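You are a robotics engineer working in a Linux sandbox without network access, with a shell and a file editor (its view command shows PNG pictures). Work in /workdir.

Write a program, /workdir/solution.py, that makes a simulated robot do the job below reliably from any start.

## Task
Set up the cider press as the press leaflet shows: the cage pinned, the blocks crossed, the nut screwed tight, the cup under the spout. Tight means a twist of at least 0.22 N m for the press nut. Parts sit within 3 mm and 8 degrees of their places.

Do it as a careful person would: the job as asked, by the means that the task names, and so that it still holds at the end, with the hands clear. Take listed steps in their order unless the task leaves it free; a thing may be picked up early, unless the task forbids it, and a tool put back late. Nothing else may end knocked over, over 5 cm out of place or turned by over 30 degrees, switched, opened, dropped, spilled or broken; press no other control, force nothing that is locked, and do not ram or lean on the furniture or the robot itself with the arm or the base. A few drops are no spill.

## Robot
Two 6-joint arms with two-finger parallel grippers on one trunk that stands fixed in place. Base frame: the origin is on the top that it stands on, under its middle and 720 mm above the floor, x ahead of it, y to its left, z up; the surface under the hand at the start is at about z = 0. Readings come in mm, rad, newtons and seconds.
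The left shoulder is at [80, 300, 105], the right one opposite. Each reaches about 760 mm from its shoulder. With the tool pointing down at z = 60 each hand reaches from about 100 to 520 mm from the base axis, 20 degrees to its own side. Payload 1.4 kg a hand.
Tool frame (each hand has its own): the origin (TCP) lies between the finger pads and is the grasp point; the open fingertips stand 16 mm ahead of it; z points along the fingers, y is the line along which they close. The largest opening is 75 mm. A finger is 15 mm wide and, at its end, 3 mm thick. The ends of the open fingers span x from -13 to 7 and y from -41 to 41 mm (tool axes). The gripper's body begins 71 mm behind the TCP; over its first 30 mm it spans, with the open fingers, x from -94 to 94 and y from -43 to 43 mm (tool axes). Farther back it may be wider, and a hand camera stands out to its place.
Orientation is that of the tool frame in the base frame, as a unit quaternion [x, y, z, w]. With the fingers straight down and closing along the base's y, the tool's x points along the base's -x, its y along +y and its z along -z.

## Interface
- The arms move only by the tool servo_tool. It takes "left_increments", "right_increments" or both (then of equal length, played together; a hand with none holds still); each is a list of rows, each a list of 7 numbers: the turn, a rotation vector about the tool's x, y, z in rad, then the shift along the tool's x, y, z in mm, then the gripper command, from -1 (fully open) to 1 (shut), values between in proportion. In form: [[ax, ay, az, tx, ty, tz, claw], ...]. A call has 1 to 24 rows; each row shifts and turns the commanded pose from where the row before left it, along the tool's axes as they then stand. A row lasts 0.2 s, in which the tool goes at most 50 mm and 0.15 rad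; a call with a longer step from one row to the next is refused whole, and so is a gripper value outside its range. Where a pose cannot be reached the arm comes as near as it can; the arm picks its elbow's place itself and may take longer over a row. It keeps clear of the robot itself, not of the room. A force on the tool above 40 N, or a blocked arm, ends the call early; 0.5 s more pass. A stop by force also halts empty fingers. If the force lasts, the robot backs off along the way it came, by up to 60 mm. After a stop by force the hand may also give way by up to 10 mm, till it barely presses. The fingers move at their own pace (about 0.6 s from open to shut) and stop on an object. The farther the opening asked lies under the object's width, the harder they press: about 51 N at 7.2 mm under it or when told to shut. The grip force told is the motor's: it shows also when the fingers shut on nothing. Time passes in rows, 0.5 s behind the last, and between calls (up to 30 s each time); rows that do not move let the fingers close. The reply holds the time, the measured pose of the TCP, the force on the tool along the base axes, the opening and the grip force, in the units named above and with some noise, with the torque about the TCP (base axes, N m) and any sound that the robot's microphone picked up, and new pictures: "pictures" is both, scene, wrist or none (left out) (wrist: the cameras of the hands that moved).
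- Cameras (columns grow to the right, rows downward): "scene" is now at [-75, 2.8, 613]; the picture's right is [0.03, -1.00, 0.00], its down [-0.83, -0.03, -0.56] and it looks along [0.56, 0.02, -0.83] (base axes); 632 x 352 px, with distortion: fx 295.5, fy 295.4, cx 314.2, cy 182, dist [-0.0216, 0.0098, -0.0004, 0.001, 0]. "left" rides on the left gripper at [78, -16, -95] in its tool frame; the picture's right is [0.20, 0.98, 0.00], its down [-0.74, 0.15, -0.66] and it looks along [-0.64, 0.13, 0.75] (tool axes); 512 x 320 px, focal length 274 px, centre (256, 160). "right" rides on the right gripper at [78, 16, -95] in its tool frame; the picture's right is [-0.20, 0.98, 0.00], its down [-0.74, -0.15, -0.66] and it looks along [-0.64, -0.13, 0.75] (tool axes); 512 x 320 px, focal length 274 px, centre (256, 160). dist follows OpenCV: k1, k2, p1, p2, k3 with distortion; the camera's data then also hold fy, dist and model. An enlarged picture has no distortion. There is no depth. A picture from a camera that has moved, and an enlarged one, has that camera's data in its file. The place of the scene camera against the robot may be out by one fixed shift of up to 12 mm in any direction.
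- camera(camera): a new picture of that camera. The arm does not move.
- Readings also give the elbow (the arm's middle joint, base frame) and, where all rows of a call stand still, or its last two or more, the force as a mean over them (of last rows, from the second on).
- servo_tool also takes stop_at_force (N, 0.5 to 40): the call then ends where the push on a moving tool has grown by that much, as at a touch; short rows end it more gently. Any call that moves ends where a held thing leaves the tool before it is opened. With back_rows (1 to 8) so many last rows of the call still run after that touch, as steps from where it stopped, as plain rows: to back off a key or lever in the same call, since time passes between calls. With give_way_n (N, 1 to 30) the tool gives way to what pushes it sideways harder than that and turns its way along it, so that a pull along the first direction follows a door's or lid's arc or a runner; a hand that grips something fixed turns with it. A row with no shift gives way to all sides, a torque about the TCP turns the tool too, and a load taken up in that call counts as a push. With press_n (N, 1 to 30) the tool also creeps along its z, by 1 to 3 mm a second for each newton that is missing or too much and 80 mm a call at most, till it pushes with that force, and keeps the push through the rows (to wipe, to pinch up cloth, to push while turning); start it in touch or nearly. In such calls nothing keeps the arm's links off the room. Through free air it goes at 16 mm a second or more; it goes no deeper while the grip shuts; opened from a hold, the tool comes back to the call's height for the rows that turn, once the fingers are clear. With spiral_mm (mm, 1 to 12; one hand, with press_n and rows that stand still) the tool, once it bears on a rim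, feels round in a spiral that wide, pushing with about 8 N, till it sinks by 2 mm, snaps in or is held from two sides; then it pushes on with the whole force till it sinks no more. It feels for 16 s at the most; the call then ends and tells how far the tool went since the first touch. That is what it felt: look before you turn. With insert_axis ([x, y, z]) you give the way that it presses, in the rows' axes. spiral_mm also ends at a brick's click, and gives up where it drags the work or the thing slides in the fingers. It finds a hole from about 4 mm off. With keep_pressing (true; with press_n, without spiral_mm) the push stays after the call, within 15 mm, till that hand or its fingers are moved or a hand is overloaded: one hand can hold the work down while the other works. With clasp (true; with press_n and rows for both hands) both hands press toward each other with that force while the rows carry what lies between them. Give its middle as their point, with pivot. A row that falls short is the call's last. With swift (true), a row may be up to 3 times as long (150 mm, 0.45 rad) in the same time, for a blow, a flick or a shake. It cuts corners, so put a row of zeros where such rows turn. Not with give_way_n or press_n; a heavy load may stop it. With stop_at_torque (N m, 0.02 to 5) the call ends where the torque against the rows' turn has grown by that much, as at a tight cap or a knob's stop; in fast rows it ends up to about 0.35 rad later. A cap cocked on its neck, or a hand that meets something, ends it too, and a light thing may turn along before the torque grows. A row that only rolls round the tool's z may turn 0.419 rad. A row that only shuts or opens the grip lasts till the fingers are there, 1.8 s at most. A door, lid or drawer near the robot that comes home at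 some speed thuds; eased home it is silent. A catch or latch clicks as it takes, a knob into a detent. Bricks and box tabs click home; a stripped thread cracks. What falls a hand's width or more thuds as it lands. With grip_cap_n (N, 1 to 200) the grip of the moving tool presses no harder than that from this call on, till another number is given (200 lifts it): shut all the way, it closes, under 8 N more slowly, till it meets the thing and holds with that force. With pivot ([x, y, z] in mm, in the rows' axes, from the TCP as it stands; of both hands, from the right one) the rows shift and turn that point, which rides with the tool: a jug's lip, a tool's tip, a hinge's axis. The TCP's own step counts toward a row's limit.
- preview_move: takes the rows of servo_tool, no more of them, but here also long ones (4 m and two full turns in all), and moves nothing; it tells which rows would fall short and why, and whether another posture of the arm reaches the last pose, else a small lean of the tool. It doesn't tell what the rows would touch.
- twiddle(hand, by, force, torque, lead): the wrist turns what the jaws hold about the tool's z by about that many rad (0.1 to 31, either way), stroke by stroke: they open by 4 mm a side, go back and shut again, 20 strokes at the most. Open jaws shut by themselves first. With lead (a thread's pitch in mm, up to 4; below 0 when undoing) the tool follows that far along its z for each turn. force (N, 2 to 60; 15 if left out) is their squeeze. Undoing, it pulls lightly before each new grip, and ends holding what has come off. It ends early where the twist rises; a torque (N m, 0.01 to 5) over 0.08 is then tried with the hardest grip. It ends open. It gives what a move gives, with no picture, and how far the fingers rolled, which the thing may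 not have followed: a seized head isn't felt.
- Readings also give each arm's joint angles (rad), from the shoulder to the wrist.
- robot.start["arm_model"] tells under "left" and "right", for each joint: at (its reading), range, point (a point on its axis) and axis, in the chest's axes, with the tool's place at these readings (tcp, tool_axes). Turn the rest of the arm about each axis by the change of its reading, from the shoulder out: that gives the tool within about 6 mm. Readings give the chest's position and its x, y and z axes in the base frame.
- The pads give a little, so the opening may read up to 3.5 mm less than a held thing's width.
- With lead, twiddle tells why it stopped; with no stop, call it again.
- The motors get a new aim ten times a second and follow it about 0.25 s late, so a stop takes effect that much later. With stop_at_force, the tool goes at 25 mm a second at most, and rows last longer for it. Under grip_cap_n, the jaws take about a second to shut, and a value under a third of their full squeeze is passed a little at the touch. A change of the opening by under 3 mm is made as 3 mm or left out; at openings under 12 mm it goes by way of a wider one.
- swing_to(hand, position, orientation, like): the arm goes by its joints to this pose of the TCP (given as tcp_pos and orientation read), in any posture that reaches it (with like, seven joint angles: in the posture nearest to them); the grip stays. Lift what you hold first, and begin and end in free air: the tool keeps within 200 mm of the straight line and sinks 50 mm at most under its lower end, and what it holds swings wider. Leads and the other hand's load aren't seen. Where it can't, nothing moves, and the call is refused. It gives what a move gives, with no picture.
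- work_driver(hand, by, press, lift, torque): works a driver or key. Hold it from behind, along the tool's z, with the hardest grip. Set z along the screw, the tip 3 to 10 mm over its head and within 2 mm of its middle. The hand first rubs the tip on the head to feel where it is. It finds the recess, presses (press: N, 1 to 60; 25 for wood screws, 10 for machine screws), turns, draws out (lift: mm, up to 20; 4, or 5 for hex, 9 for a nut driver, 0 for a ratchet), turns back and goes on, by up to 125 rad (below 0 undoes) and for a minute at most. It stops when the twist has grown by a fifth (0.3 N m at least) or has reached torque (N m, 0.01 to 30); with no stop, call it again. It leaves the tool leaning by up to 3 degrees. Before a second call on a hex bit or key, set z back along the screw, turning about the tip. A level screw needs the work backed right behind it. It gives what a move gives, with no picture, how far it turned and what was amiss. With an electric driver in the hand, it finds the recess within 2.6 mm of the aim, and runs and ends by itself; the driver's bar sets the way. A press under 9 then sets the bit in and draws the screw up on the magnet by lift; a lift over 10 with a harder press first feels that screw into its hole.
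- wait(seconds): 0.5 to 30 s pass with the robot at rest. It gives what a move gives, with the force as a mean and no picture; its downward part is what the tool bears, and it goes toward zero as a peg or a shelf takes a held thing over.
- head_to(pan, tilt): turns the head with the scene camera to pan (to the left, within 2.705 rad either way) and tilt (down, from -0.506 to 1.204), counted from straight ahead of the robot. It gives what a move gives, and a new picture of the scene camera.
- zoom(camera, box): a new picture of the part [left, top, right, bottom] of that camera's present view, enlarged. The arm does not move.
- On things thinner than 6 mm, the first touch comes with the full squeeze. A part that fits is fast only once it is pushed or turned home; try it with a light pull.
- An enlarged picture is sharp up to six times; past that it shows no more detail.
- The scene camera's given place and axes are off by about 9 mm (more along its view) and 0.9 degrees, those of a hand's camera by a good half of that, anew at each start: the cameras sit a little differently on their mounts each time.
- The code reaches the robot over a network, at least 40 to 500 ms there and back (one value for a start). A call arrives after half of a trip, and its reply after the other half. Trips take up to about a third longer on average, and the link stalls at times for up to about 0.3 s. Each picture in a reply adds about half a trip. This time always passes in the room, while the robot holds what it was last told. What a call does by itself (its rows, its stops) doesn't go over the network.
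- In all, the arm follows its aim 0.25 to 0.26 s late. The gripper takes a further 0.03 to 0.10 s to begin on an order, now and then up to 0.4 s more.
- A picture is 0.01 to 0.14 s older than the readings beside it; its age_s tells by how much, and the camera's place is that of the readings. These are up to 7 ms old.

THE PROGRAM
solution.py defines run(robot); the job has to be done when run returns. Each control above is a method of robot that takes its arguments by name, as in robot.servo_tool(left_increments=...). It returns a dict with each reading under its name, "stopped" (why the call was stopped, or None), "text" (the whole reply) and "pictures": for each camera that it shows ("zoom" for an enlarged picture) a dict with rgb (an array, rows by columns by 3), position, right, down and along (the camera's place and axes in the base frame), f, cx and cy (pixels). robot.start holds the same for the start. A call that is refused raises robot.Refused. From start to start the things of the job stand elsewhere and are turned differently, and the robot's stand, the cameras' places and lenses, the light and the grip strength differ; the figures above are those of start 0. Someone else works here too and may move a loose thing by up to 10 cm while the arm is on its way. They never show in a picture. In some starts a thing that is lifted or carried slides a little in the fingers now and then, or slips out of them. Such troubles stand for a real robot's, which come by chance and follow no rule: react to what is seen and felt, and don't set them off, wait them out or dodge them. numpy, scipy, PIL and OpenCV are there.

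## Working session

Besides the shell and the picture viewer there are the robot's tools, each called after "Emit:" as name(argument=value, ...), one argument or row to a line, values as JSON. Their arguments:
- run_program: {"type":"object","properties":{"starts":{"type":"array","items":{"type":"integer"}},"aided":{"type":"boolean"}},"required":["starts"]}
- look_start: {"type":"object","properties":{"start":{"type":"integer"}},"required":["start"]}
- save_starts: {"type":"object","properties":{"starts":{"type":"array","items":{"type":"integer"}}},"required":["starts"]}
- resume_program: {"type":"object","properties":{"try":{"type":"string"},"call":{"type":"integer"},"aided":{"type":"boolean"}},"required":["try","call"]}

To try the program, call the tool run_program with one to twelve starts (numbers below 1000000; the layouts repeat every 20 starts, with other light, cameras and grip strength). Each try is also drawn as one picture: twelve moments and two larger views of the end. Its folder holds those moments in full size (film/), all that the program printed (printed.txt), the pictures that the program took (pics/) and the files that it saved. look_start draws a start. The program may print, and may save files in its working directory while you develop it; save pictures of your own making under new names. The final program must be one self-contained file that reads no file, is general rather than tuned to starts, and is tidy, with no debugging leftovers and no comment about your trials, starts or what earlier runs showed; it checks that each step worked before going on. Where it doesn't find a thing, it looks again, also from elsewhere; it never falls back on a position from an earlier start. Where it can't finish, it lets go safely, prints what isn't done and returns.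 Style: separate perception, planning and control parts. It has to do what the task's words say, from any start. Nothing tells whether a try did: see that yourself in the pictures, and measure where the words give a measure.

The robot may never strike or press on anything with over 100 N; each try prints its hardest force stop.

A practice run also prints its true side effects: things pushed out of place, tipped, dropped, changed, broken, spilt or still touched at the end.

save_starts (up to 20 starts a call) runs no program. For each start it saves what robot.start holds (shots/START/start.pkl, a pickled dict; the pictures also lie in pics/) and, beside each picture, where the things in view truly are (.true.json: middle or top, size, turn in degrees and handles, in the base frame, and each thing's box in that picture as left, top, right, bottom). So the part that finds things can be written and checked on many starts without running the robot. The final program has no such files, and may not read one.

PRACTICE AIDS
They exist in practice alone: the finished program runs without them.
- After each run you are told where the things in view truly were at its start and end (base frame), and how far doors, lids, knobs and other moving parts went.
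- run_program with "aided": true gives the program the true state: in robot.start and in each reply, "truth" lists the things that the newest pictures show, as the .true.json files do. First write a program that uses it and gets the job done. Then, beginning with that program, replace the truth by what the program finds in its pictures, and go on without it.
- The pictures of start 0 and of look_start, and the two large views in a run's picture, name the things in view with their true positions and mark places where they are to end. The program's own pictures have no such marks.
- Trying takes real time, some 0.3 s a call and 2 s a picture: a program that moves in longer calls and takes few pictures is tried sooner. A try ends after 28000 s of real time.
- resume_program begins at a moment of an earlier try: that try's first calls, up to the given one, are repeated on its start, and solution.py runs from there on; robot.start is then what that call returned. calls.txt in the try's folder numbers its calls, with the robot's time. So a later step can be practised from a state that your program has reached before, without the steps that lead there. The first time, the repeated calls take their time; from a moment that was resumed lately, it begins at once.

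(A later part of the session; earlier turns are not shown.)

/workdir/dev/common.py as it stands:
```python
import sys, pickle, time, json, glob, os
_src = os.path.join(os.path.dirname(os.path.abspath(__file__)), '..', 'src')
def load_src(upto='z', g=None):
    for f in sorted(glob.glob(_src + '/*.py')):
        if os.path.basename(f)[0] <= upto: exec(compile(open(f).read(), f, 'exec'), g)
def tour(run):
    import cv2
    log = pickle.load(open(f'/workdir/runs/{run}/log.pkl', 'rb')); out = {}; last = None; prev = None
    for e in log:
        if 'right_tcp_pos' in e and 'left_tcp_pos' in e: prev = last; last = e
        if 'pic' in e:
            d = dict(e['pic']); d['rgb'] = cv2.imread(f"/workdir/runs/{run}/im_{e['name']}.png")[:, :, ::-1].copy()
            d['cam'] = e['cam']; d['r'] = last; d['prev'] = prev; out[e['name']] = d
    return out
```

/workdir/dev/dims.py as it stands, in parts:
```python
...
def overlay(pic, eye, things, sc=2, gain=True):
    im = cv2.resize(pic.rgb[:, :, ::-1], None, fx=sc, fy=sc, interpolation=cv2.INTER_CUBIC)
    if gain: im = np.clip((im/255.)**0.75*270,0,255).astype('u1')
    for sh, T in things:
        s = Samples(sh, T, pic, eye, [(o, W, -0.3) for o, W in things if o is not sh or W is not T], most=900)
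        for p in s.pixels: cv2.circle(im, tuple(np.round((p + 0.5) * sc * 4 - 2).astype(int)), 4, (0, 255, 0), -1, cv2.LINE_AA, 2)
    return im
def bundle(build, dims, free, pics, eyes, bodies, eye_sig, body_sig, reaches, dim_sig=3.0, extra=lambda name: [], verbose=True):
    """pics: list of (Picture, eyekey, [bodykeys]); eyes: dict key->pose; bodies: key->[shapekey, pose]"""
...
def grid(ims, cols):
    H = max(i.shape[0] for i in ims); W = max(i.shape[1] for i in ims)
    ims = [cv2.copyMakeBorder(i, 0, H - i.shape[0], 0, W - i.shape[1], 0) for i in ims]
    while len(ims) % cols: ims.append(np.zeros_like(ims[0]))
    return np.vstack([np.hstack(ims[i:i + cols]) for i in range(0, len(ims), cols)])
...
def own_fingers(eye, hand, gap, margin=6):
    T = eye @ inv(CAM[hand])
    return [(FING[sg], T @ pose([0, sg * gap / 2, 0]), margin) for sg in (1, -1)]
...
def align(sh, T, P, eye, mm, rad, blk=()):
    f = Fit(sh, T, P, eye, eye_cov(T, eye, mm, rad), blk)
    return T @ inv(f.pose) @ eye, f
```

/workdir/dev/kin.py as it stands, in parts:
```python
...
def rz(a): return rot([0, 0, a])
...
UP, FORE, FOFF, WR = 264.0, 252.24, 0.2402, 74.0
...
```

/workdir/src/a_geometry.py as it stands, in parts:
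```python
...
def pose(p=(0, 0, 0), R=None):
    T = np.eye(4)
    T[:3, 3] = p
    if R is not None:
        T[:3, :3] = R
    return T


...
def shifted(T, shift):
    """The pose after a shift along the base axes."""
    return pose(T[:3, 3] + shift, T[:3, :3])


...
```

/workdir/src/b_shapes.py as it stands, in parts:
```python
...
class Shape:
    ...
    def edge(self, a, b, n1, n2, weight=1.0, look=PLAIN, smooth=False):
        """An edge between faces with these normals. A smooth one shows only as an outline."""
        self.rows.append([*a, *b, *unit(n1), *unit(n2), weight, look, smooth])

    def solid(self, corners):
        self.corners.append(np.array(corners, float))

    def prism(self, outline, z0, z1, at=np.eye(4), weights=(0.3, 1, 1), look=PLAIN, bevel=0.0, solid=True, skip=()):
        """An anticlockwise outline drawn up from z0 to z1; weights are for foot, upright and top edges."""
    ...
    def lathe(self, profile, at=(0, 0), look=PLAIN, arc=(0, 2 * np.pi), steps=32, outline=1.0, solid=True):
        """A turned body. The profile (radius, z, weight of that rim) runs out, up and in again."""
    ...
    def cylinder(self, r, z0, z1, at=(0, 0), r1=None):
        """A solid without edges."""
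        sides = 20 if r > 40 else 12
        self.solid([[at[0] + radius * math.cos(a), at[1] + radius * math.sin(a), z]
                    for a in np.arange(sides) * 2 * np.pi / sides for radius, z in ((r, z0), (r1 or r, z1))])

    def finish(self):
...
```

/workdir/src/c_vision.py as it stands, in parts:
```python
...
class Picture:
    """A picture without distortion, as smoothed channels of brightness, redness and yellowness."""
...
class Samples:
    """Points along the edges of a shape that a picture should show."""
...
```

View /workdir/tmp/a.png

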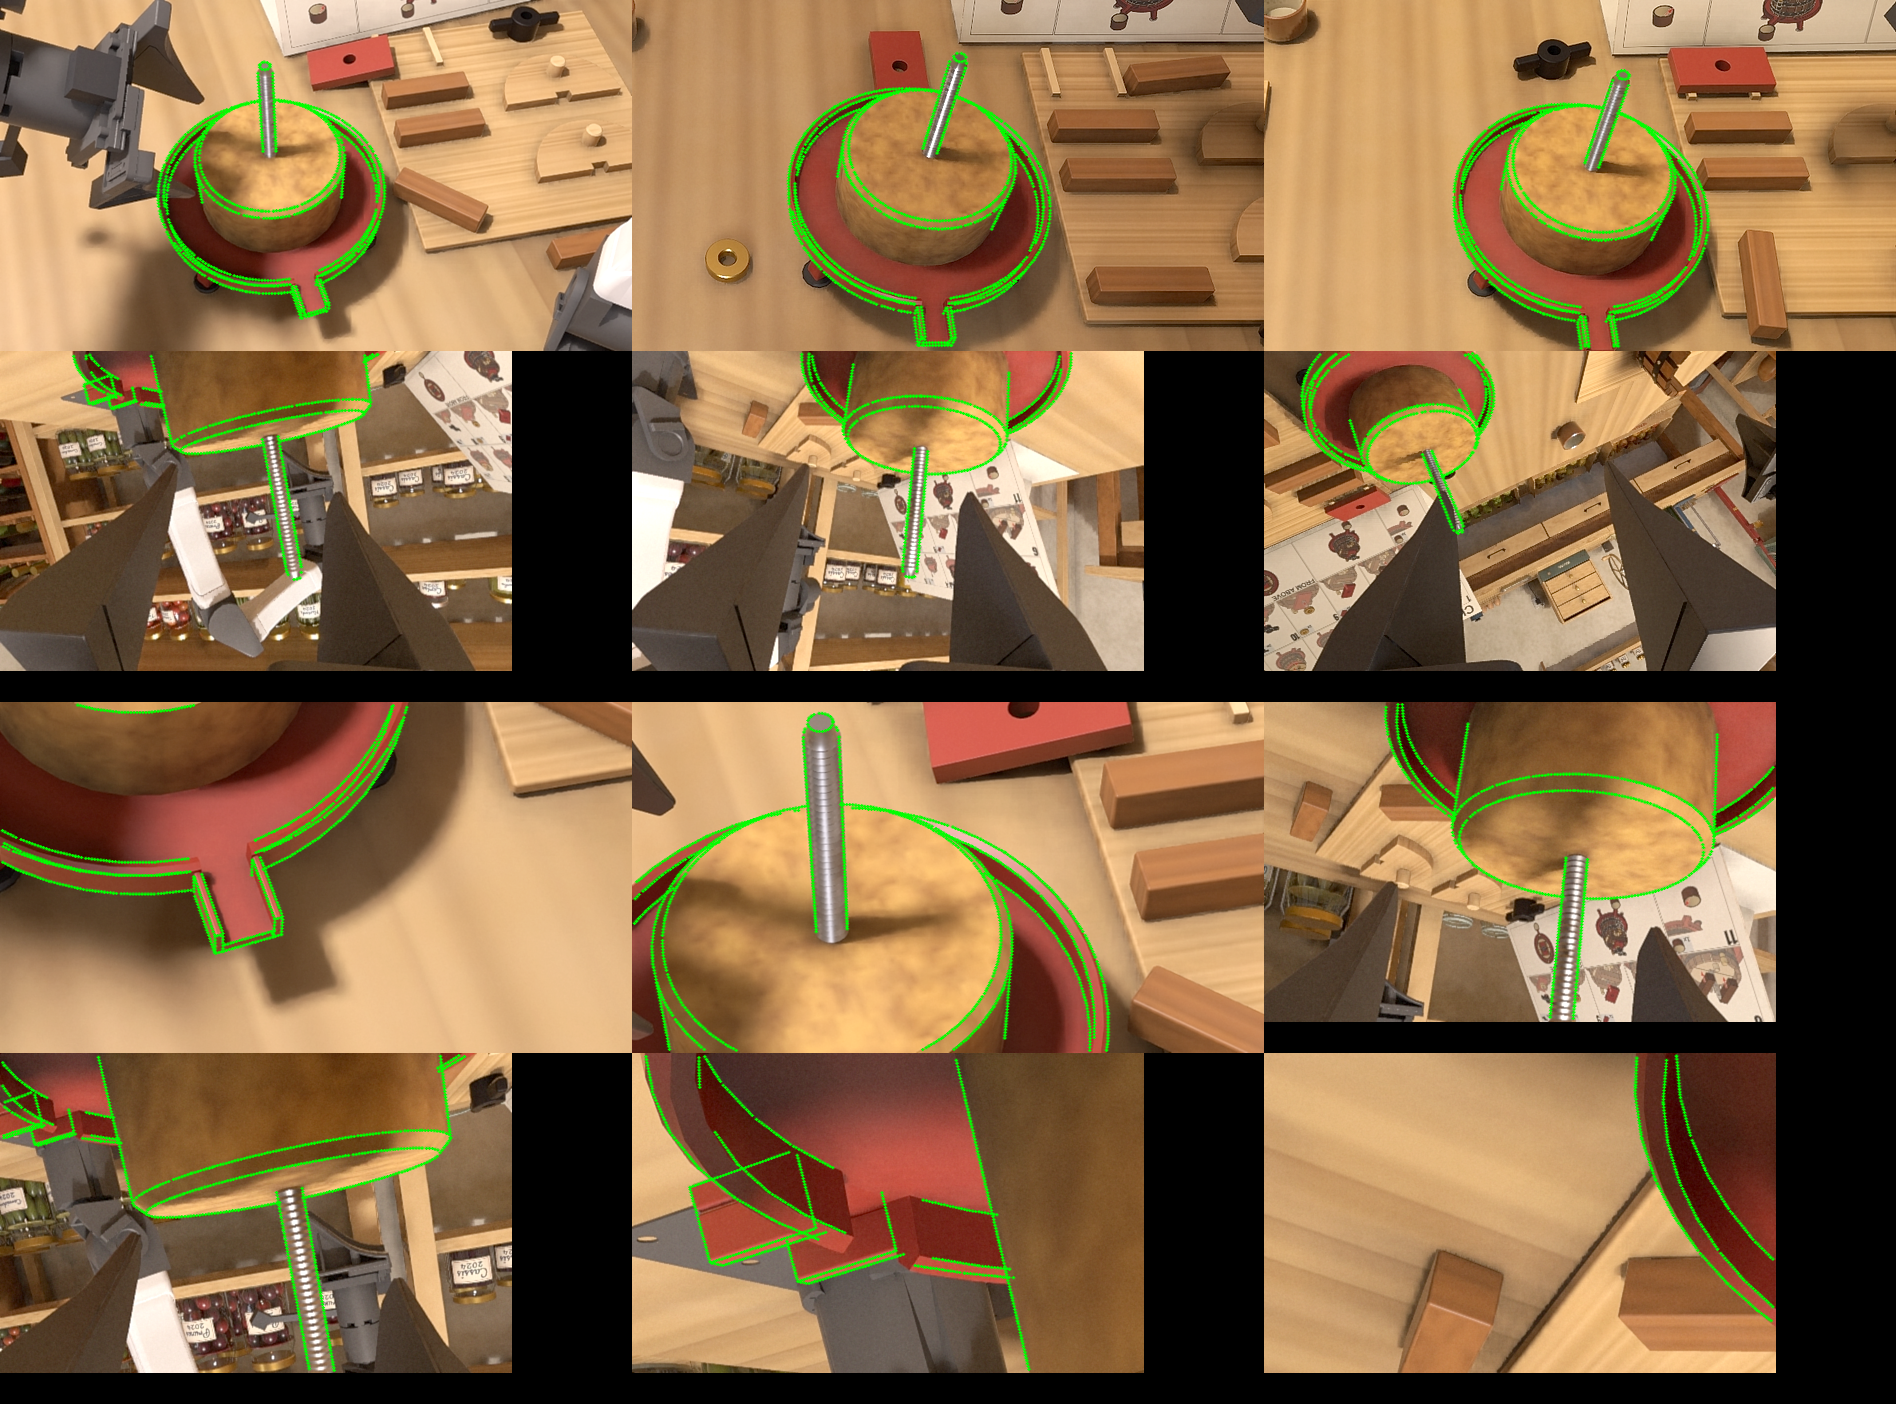

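```bash
cd /workdir; cat >> dev/dims.py <<'EOF'
D0 = dict(zb=45,rb=100,ro=101,zr=59,rk=98.5,zk=62,ri=96,zi=60,zf=50,rp=63,zc=104,rc=59,zp=108,rs=5.4,zs=204,rt=3.8,zt=209,yi=9.1,yo=12,xs=125,zsb=45,zst=58,
  c_r0=66,c_r1=75,c_w=10,c_h=85,c_rb=76.8,c_l0=9,c_l1=22,c_u0=54,c_u1=67,e_x=86.5,e_r=9,e_ri=5.5,h0=63,h1=78,l0=46,l1=61,g_x=74,g_y=20,
  p_rh=8.5,p_rt=7,p_zt=68.5,p_zh=53,p_rc=6.5,p_zc=38,p_rs=3.8,o_r=10.5,o_z=33,
  d_r=62.5,d_y=1,d_t=11,d_nw=8,d_nd=8.5,d_ky=38,d_kr=8,d_kz=30.5,
  b_l=44,b_w=11,b_h=22,t_l=45,t_w=24,t_h=12,t_r=7,w_r=18,w_ri=7,w_h=9.6,u_r=28,u_ri=25,u_rb=27,u_h=38,u_zb=1,
  n_r=16,n_ri=6.5,n_h=25.6,n_l=40,n_w=5.5,n_z0=12,n_z1=25)
def press(d):
    s = Shape(); g = 0.125
    s.lathe([(0, d['zb'], 0), (d['rb'], d['zb'], 0.7), (d['ro'], d['zr'], 0.7), (d['rk'], d['zk'], 0.6), (d['ri'], d['zi'], 0.5), (95.2, d['zf'], 0), (0, d['zf'], 0)], look=RED, arc=(-np.pi + g, np.pi - g), steps=40, solid=False)
    s.cylinder(99, 45, 50)
    for a in np.radians(np.arange(-165, 166, 30)):
        s.solid([[r * math.cos(a + b), r * math.sin(a + b), z] for b in (-0.2, 0.2) for r in (98.5, 100.5) for z in (50, 60.5)])
    s.lathe([(90, d['zf'], 0), (d['rp'], d['zf'], 0.7), (d['rp'], d['zc'], 1), (d['rc'], d['zp'], 0.5), (0, d['zp'], 0)], steps=40, solid=False)
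    s.cylinder(d['rp'], d['zf'], d['zc']); s.cylinder(d['rp'], d['zc'], d['zp'], r1=d['rc'])
    s.lathe([(0, d['zp'], 0), (d['rs'], d['zp'], 0), (d['rs'], d['zs'], 0), (d['rt'], d['zt'], 1), (0, d['zt'], 0)], steps=24)
    for sg in (1, -1):
        y0, y1 = sorted((sg * d['yi'], sg * d['yo']))
        s.box(-d['xs'], -101, y0, y1, d['zsb'], d['zst'], look=RED, weights=(1, 1, 1), skip=(1,))
    s.box(-d['xs'], -101, -d['yi'], d['yi'], d['zsb'], d['zf'], look=RED, weights=(1, 0, 1), skip=(0, 1, 2))
    return s.finish()
def half(d, z0, z1):
    s = Shape()
    for a in np.radians(np.arange(10, 180, 20)):
        s.box(d['c_r0'], d['c_r1'], -d['c_w'], d['c_w'], 0, d['c_h'], at=pose(R=rz(a)), weights=(0.3, 0.6, 1), bevel=0.3)
    for lo, hi in ((d['c_l0'], d['c_l1']), (d['c_u0'], d['c_u1'])):
        an = np.linspace(0.02, np.pi - 0.02, 19); r = d['c_rb']
        for a, b in zip(an, an[1:]):
            n = np.array([math.cos((a + b) / 2), math.sin((a + b) / 2), 0]); A = np.array([math.cos(a), math.sin(a), 0]) * r; B = np.array([math.cos(b), math.sin(b), 0]) * r
            s.edge(A + lo * UP, B + lo * UP, n, -0.4 * n - UP, 1, DARK, True) if 0 else None
            s.edge(A + lo * UP, B + lo * UP, n, -UP, 1, DARK, True)
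            k = (r - 1.5) / r
            s.edge(A * k + hi * UP, B * k + hi * UP, n, -n + 0.01 * UP, 1, DARK, True)
        for a in np.radians(np.arange(10, 180, 20)):
            s.solid([[r * math.cos(a + b), r * math.sin(a + b), z] for b in (-0.175, 0.175) for r in (75.5, 77.2) for z in (lo, hi)])
    for sg in (1, -1):
        s.lathe([(0, z0, 0), (d['e_r'], z0, 1), (d['e_r'], z1, 1), (d['e_ri'], z1, 0.5), (4, z1 - 1.5, 0)], at=(sg * d['e_x'], 0), look=DARK, steps=20)
        s.solid([[sg * x, y, z] for x, y in ((77, 4), (74, 21), (92, 7), (85, 3)) for z in (z0, z1)])
    return s.finish()
def build(d, keys=None):
    out = {}
    def want(k): return keys is None or k in keys
    if want('press'): out['press'] = press(d)
    if want('high'): out['high'] = half(d, d['h0'], d['h1'])
    if want('low'): out['low'] = half(d, d['l0'], d['l1'])
    if want('pin'):
        s = Shape()
        s.lathe([(0, d['p_zh'], 0), (d['p_rh'], d['p_zh'], 1), (d['p_rh'], d['p_zt'], 1), (d['p_rt'], 70, 1), (0, 70, 0)], steps=20)
        s.lathe([(0, d['p_zc'], 0), (d['p_rc'], d['p_zc'], 1), (d['p_rc'], d['p_zh'], 0), (0, d['p_zh'], 0)], steps=20)
        s.lathe([(0, 0, 0), (d['p_rs'], 0, 0), (d['p_rs'], d['p_zc'], 0), (0, d['p_zc'], 0)], steps=20)
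        s.lathe([(0, 0, 0), (d['o_r'], 0, 0.3), (d['o_r'], d['o_z'], 1), (5, d['o_z'] + 1, 0)], steps=20)
        out['pin'] = s.finish()
    if want('lid'):
        s = Shape(); a0 = math.asin(d['d_y'] / d['d_r'])
        arc = [(d['d_r'] * math.cos(a), d['d_r'] * math.sin(a)) for a in np.linspace(a0, np.pi - a0, 21)]
        s.prism(arc + [(-d['d_nw'], d['d_y']), (-d['d_nw'], d['d_nd']), (d['d_nw'], d['d_nd']), (d['d_nw'], d['d_y'])], 0, d['d_t'], weights=(0.5, 1, 1), solid=False)
        for P in (arc[:10] + [(d['d_nw'], d['d_y'])], arc[11:] + [(-d['d_nw'], d['d_y'])], arc[9:12] + [(-d['d_nw'], d['d_nd']), (d['d_nw'], d['d_nd'])]):
            s.solid([[x, y, z] for x, y in P for z in (0, d['d_t'])])
        s.lathe([(20, d['d_t'], 0), (d['d_kr'], d['d_t'], 0.5), (d['d_kr'], d['d_kz'], 1), (0, d['d_kz'], 0)], at=(0, d['d_ky']), steps=20, solid=False)
        s.cylinder(d['d_kr'], d['d_t'], 31, (0, d['d_ky']))
        out['lid'] = s.finish()
    if want('block'):
        s = Shape(); s.box(-d['b_l'], d['b_l'], -d['b_w'], d['b_w'], 0, d['b_h'], weights=(0.5, 1, 1), bevel=0.3); out['block'] = s.finish()
    if want('plate'):
        s = Shape(); s.box(-d['t_l'], d['t_l'], -d['t_w'], d['t_w'], 0, d['t_h'], weights=(0.7, 1, 1), bevel=0.3, look=RED)
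        s.lathe([(20, d['t_h'], 0), (d['t_r'], d['t_h'], 1), (d['t_r'], 0, 0)], steps=20, solid=False); out['plate'] = s.finish()
    if want('washer'):
        s = Shape(); s.lathe([(0, 0.4, 0), (d['w_r'], 0.4, 0.6), (d['w_r'], d['w_h'], 1), (d['w_ri'], d['w_h'], 1), (d['w_ri'], 0, 0)], steps=24); out['washer'] = s.finish()
    if want('cup'):
        s = Shape(); s.lathe([(0, d['u_zb'], 0), (d['u_rb'], d['u_zb'], 0.5), (d['u_r'], d['u_h'], 1), (d['u_ri'], d['u_h'], 1), (d['u_ri'] - 1, 4, 0)], steps=24); out['cup'] = s.finish()
    if want('nut'):
        s = Shape(); s.lathe([(0, 0.4, 0), (d['n_r'], 0.4, 0.6), (d['n_r'], d['n_h'], 1), (d['n_ri'], d['n_h'], 0.7), (d['n_ri'], 0, 0)], steps=24, look=DARK)
        for a in (0, np.pi): s.box(15, d['n_l'], -d['n_w'], d['n_w'], d['n_z0'], d['n_z1'], at=pose(R=rz(a)), weights=(1, 1, 1), look=DARK, bevel=0.3, skip=(3,))
        out['nut'] = s.finish()
    return out
def truth_things(sid):
    seen = {}
    for c in ('scene', 'left', 'right'):
        for t in json.load(open(f'/workdir/shots/{sid}/pics/000_{c}.true.json'))['things']: seen[(t['name'], tuple(t['centre']))] = t
    return list(seen.values())
KINDS = {'low-eyed cage half': ('low', (0, 33, 42.5), -90), 'high-eyed cage half': ('high', (0, 33, 42.5), -90), 'locking pin': ('pin', (0, 0, 35), 0), 'half-moon lid': ('lid', (0, 31.7, 15.5), 0),
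         'pressing block': ('block', (0, 0, 11), 0), 'thrust plate': ('plate', (0, 0, 6), 90), 'thrust washer': ('washer', (0, 0, 5), 0), 'tasting cup': ('cup', (0, 0, 19), 0), 'press nut': ('nut', (0, 0, 13), 0)}
def truth_pose(t):
    k, c, a = KINDS[t['name']]
    if k == 'low': a = 90
    R = rz(np.radians(t['yaw'] + a)); return k, pose(np.array(t['centre']) - R @ c, R)
EOF
cat > tmp/t.py <<'EOF'
import sys; sys.path.insert(0,'dev')
from dims import *
d=dict(D0); S=build(d)
_,e0=pickle.load(open('tmp/press.pkl','rb'))
a=tour('005_start16'); b=tour('006_start3')
ims=[]
for sid,t,e,names in ((3,b,e0['b'],('s_hi','s_lo','s_pins','s_cup','s_press')),(16,a,e0['a'],('s_lid','s_nut'))):
    th=[truth_pose(x) for x in truth_things(sid) if x['name'] in KINDS]
    for n in names: ims.append(overlay(Picture(t[n],''),e,[(S[k],T) for k,T in th],1))
cv2.imwrite('tmp/a.png',grid(ims,3))
EOF
python3 tmp/t.py
```

```text
(no output)
```

View /workdir/tmp/a.png

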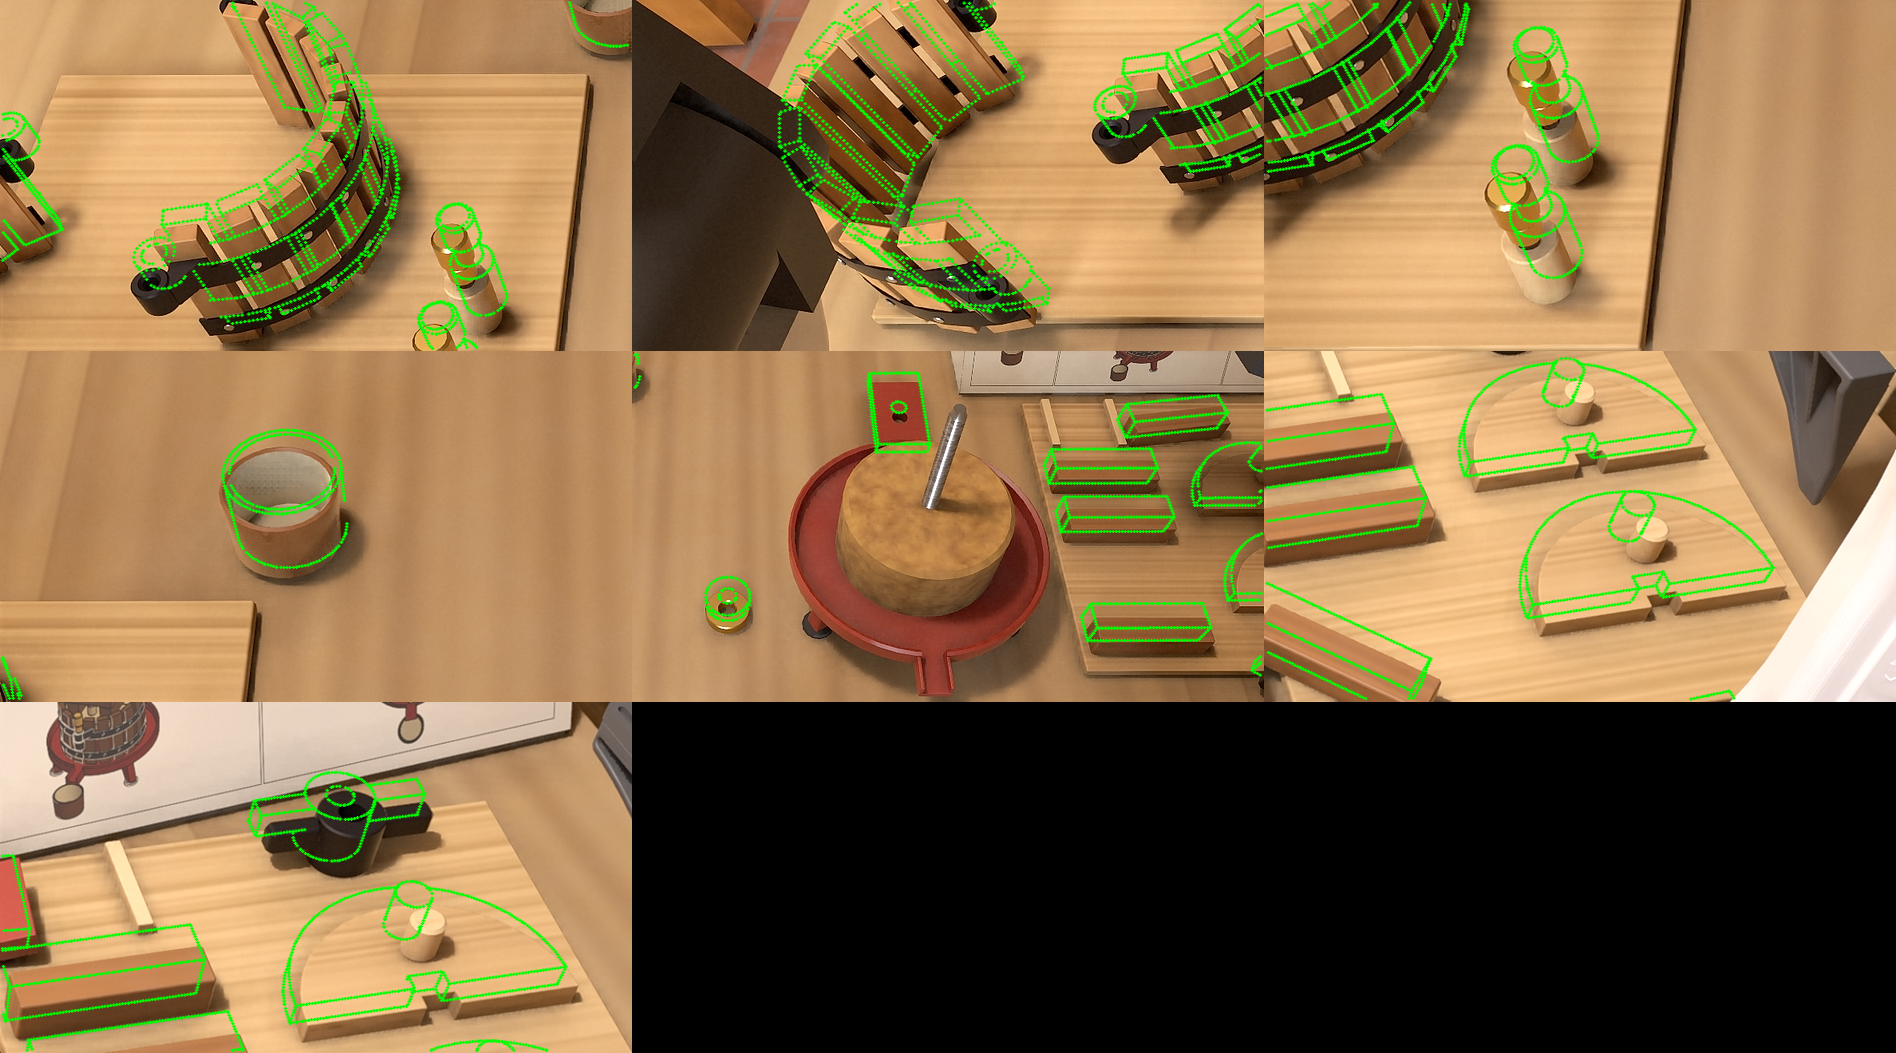

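```bash
cd /workdir; cat > tmp/t.py <<'EOF'
import sys; sys.path.insert(0,'dev')
from dims import *
d=dict(D0); S=build(d)
_,e0=pickle.load(open('tmp/press.pkl','rb'))
e0={k:shifted(v,[12,0,0]) for k,v in e0.items()}
a=tour('005_start16'); b=tour('006_start3'); c=tour('006_start5'); g=tour('005_start2')
bodies={}; pics=[]; eyes={}; cam={}
for sid,y in ((16,-105),(3,-155),(5,-155),(2,-155)):
    bodies[(sid,'press')]=['press',pose([292,y,0])]
    for i,x in enumerate(truth_things(sid)):
        if x['name'] in KINDS and x['tilt']==0:
            k,T=truth_pose(x); bodies[(sid,i)]=[k,T]
def add(sid,t,names,e,E=None,only=None):
    if E is not None: eyes[e]=E
    cam[e]=t[names[0]]['cam']
    for n in names:
        P=Picture(t[n],''); bs=[]
        for k,(sk,T) in bodies.items():
            if k[0]==sid and (only is None or sk in only) and len(Samples(S[sk],T,P,eyes[e]))>15: bs.append(k)
        pics.append((P,e,bs)); P.name=n
add(3,b,('s_hi','s_pins','s_cup','s_press','s_washer','s_plate'),'b',e0['b'])
add(16,a,('s_press','s_lid','s_nut','s_block','s_press2','s_press3'),'a',e0['a'])
add(5,c,('s_press',),'c',e0['c'])
add(16,a,('pa','pa_1'),'pa',e0['pa'],('press','lid','block')); add(16,a,('pb','pb_1','pb_2'),'pb',e0['pb'],('press',))
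for n in c:
    if n[0]=='t': add(5,c,(n,),n,e0[n],('press','cup'))
def find(sid,k): return [v[1] for kk,v in bodies.items() if kk[0]==sid and v[0]==k][0]
for sid,t,n,more in ((3,b,'r1',('r1_0','r1_1','r1_2','r1_3')),(3,b,'r2',('r2_0','r2_1','r2_2','r2_3','r2_4')),(2,g,'ca',('ca_0','ca_1','ca_2')),(2,g,'cb',('cb_0',))):
    P=Picture(t[n],''); E,f=align(S['high'],find(sid,'high'),P,P.told,8,0.04,own_fingers(P.told,t[n]['cam'],75)); print(n,f.match)
    add(sid,t,(n,)+more,n,E,('high','low','pin','washer'))
used={k for _,_,bs in pics for k in bs}; bodies={k:v for k,v in bodies.items() if k in used}
print(len(bodies))
for P,e,bs in pics: pass
pickle.dump((bodies,pics,eyes,cam),open('tmp/set.pkl','wb'))
fixed=('zt','xs','g_x','g_y','c_h','b_l','b_w','b_h','t_l','t_w','t_h','n_l')
def run(free,reaches):
    bundle(build,d,free,pics,eyes,bodies,lambda k:[10]*3+[0.05]*3,lambda k:[1e-3]*6 if k[1]=='press' else [0.35,0.35,0.05,1e-4,1e-4,0.006],reaches,extra=lambda e: own_fingers(eyes[e],cam[e],75) if cam[e]!='scene' else [],verbose=bool(free))
run([],[3,2])
run([k for k in d if k not in fixed],[3.5,2.5,1.5])
pickle.dump((d,bodies,pics,eyes,cam),open('tmp/set.pkl','wb'))
S=build(d)
cv2.imwrite('tmp/a.png',grid([overlay(P,eyes[e],[(S[bodies[k][0]],bodies[k][1]) for k in bs],1) for P,e,bs in pics if P.name in ('s_hi','s_pins','s_cup','s_lid','s_nut','r1_0','r1_1','r2_1','r2_3','ca_0','ca_1','r2_4')],3))
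EOF
time python3 tmp/t.py
```

```text
r1 0.5048075126271282
r2 0.4909261839564223
ca 0.6440575723418487
cb 0.6198651065772898
33
good [0.81 0.9  0.94 0.96 0.95 0.93 0.92 0.93 0.98 0.86 0.97 0.91 0.87 0.94 0.95 0.96 0.79 0.94 0.94 0.96 0.84 0.81 0.96 0.85 0.9  0.82 0.97 0.96 0.93 0.88 0.88 0.83 0.84
 0.93 0.97 0.84 0.98 0.94 0.79 0.95 0.9  0.92 0.95 0.91 0.92 0.83 0.94 0.27 0.91 0.86 0.96 0.95 0.88 0.9  0.96 0.95 0.98 0.98 0.56 0.83 0.86 0.97 0.82 0.91 0.83 0.86
 0.92 0.85 0.82 0.78 0.92 0.89 0.68 0.88 0.93 0.9  0.93 0.84 0.95 0.85 0.92 0.88 0.98 0.86 1.   0.88 1.   0.86 0.95 0.88 1.   0.89 0.96 0.88 1.   0.86 0.91 0.9  0.97
 0.9  0.95 0.87 0.9  0.91 1.   0.88 0.98 0.86 0.96 0.86 0.93 0.92 0.97 0.84 0.92 0.9  0.95 0.88 0.92 0.87 0.93 0.88 0.92 0.87 0.92 0.88 0.93 0.89 0.9  0.87 0.95 0.87
 0.94 0.96 0.87 0.88 0.87 1.   0.91 0.9  0.87 0.77 0.84 0.99 1.   0.92 0.86 0.95 0.89 0.69 0.89 0.87 0.9  0.88 0.45 0.89 0.95 0.81 0.62 0.76 0.78 0.79 0.9  0.94 0.91
 0.71 0.9  0.91 0.41 0.86 0.94 0.96 0.83 0.94 0.55 0.73 0.69 0.92 0.88 0.91 0.9  0.91 1.  ]
{'zb': '44.98~0.25', 'rb': '99.90~0.09', 'ro': '100.99~0.05', 'zr': '60.35~0.14', 'rk': '99.35~0.06', 'zk': '63.10~0.13', 'ri': '95.92~0.05', 'zi': '60.79~0.13', 'zf': '50.57~0.15', 'rp': '63.20~0.04', 'zc': '104.02~0.12', 'rc': '59.13~0.07', 'zp': '108.27~0.13', 'rs': '5.58~0.03', 'zs': '202.78~0.84', 'rt': '3.87~0.12', 'yi': '9.13~0.08', 'yo': '11.94~0.07', 'zsb': '45.17~0.21', 'zst': '58.48~0.16', 'c_r0': '65.25~0.06', 'c_r1': '75.27~0.06', 'c_w': '9.84~0.02', 'c_rb': '76.71~0.07', 'c_l0': '9.97~0.09', 'c_l1': '23.46~0.08', 'c_u0': '49.99~0.06', 'c_u1': '63.59~0.06', 'e_x': '86.83~0.08', 'e_r': '8.14~0.04', 'e_ri': '5.05~0.11', 'h0': '57.21~0.12', 'h1': '72.30~0.09', 'l0': '40.72~0.18', 'l1': '55.32~0.16', 'p_rh': '8.51~0.03', 'p_rt':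 '7.01~0.05', 'p_zt': '68.45~0.06', 'p_zh': '53.31~0.07', 'p_rc': '6.65~0.05', 'p_zc': '39.06~0.09', 'p_rs': '3.16~0.11', 'o_r': '11.06~0.03', 'o_z': '33.17~0.07', 'd_r': '62.46~0.11', 'd_y': '0.95~0.15', 'd_t': '11.11~0.11', 'd_nw': '7.88~0.12', 'd_nd': '7.90~0.21', 'd_ky': '34.52~0.25', 'd_kr': '7.42~0.12', 'd_kz': '28.25~0.32', 't_r': '7.00~0.15', 'w_r': '17.44~0.08', 'w_ri': '7.47~0.12', 'w_h': '11.14~0.39', 'u_r': '27.79~0.09', 'u_ri': '25.26~0.10', 'u_rb': '22.62~1.33', 'u_h': '38.73~0.31', 'u_zb': '1.58~2.98', 'n_r': '15.44~0.10', 'n_ri': '5.66~0.42', 'n_h': '25.14~0.24', 'n_w': '4.81~0.13', 'n_z0': '11.25~0.27', 'n_z1': '22.34~0.22'}
real	0m51.027s
user	1m5.151s
sys	0m1.781s
```

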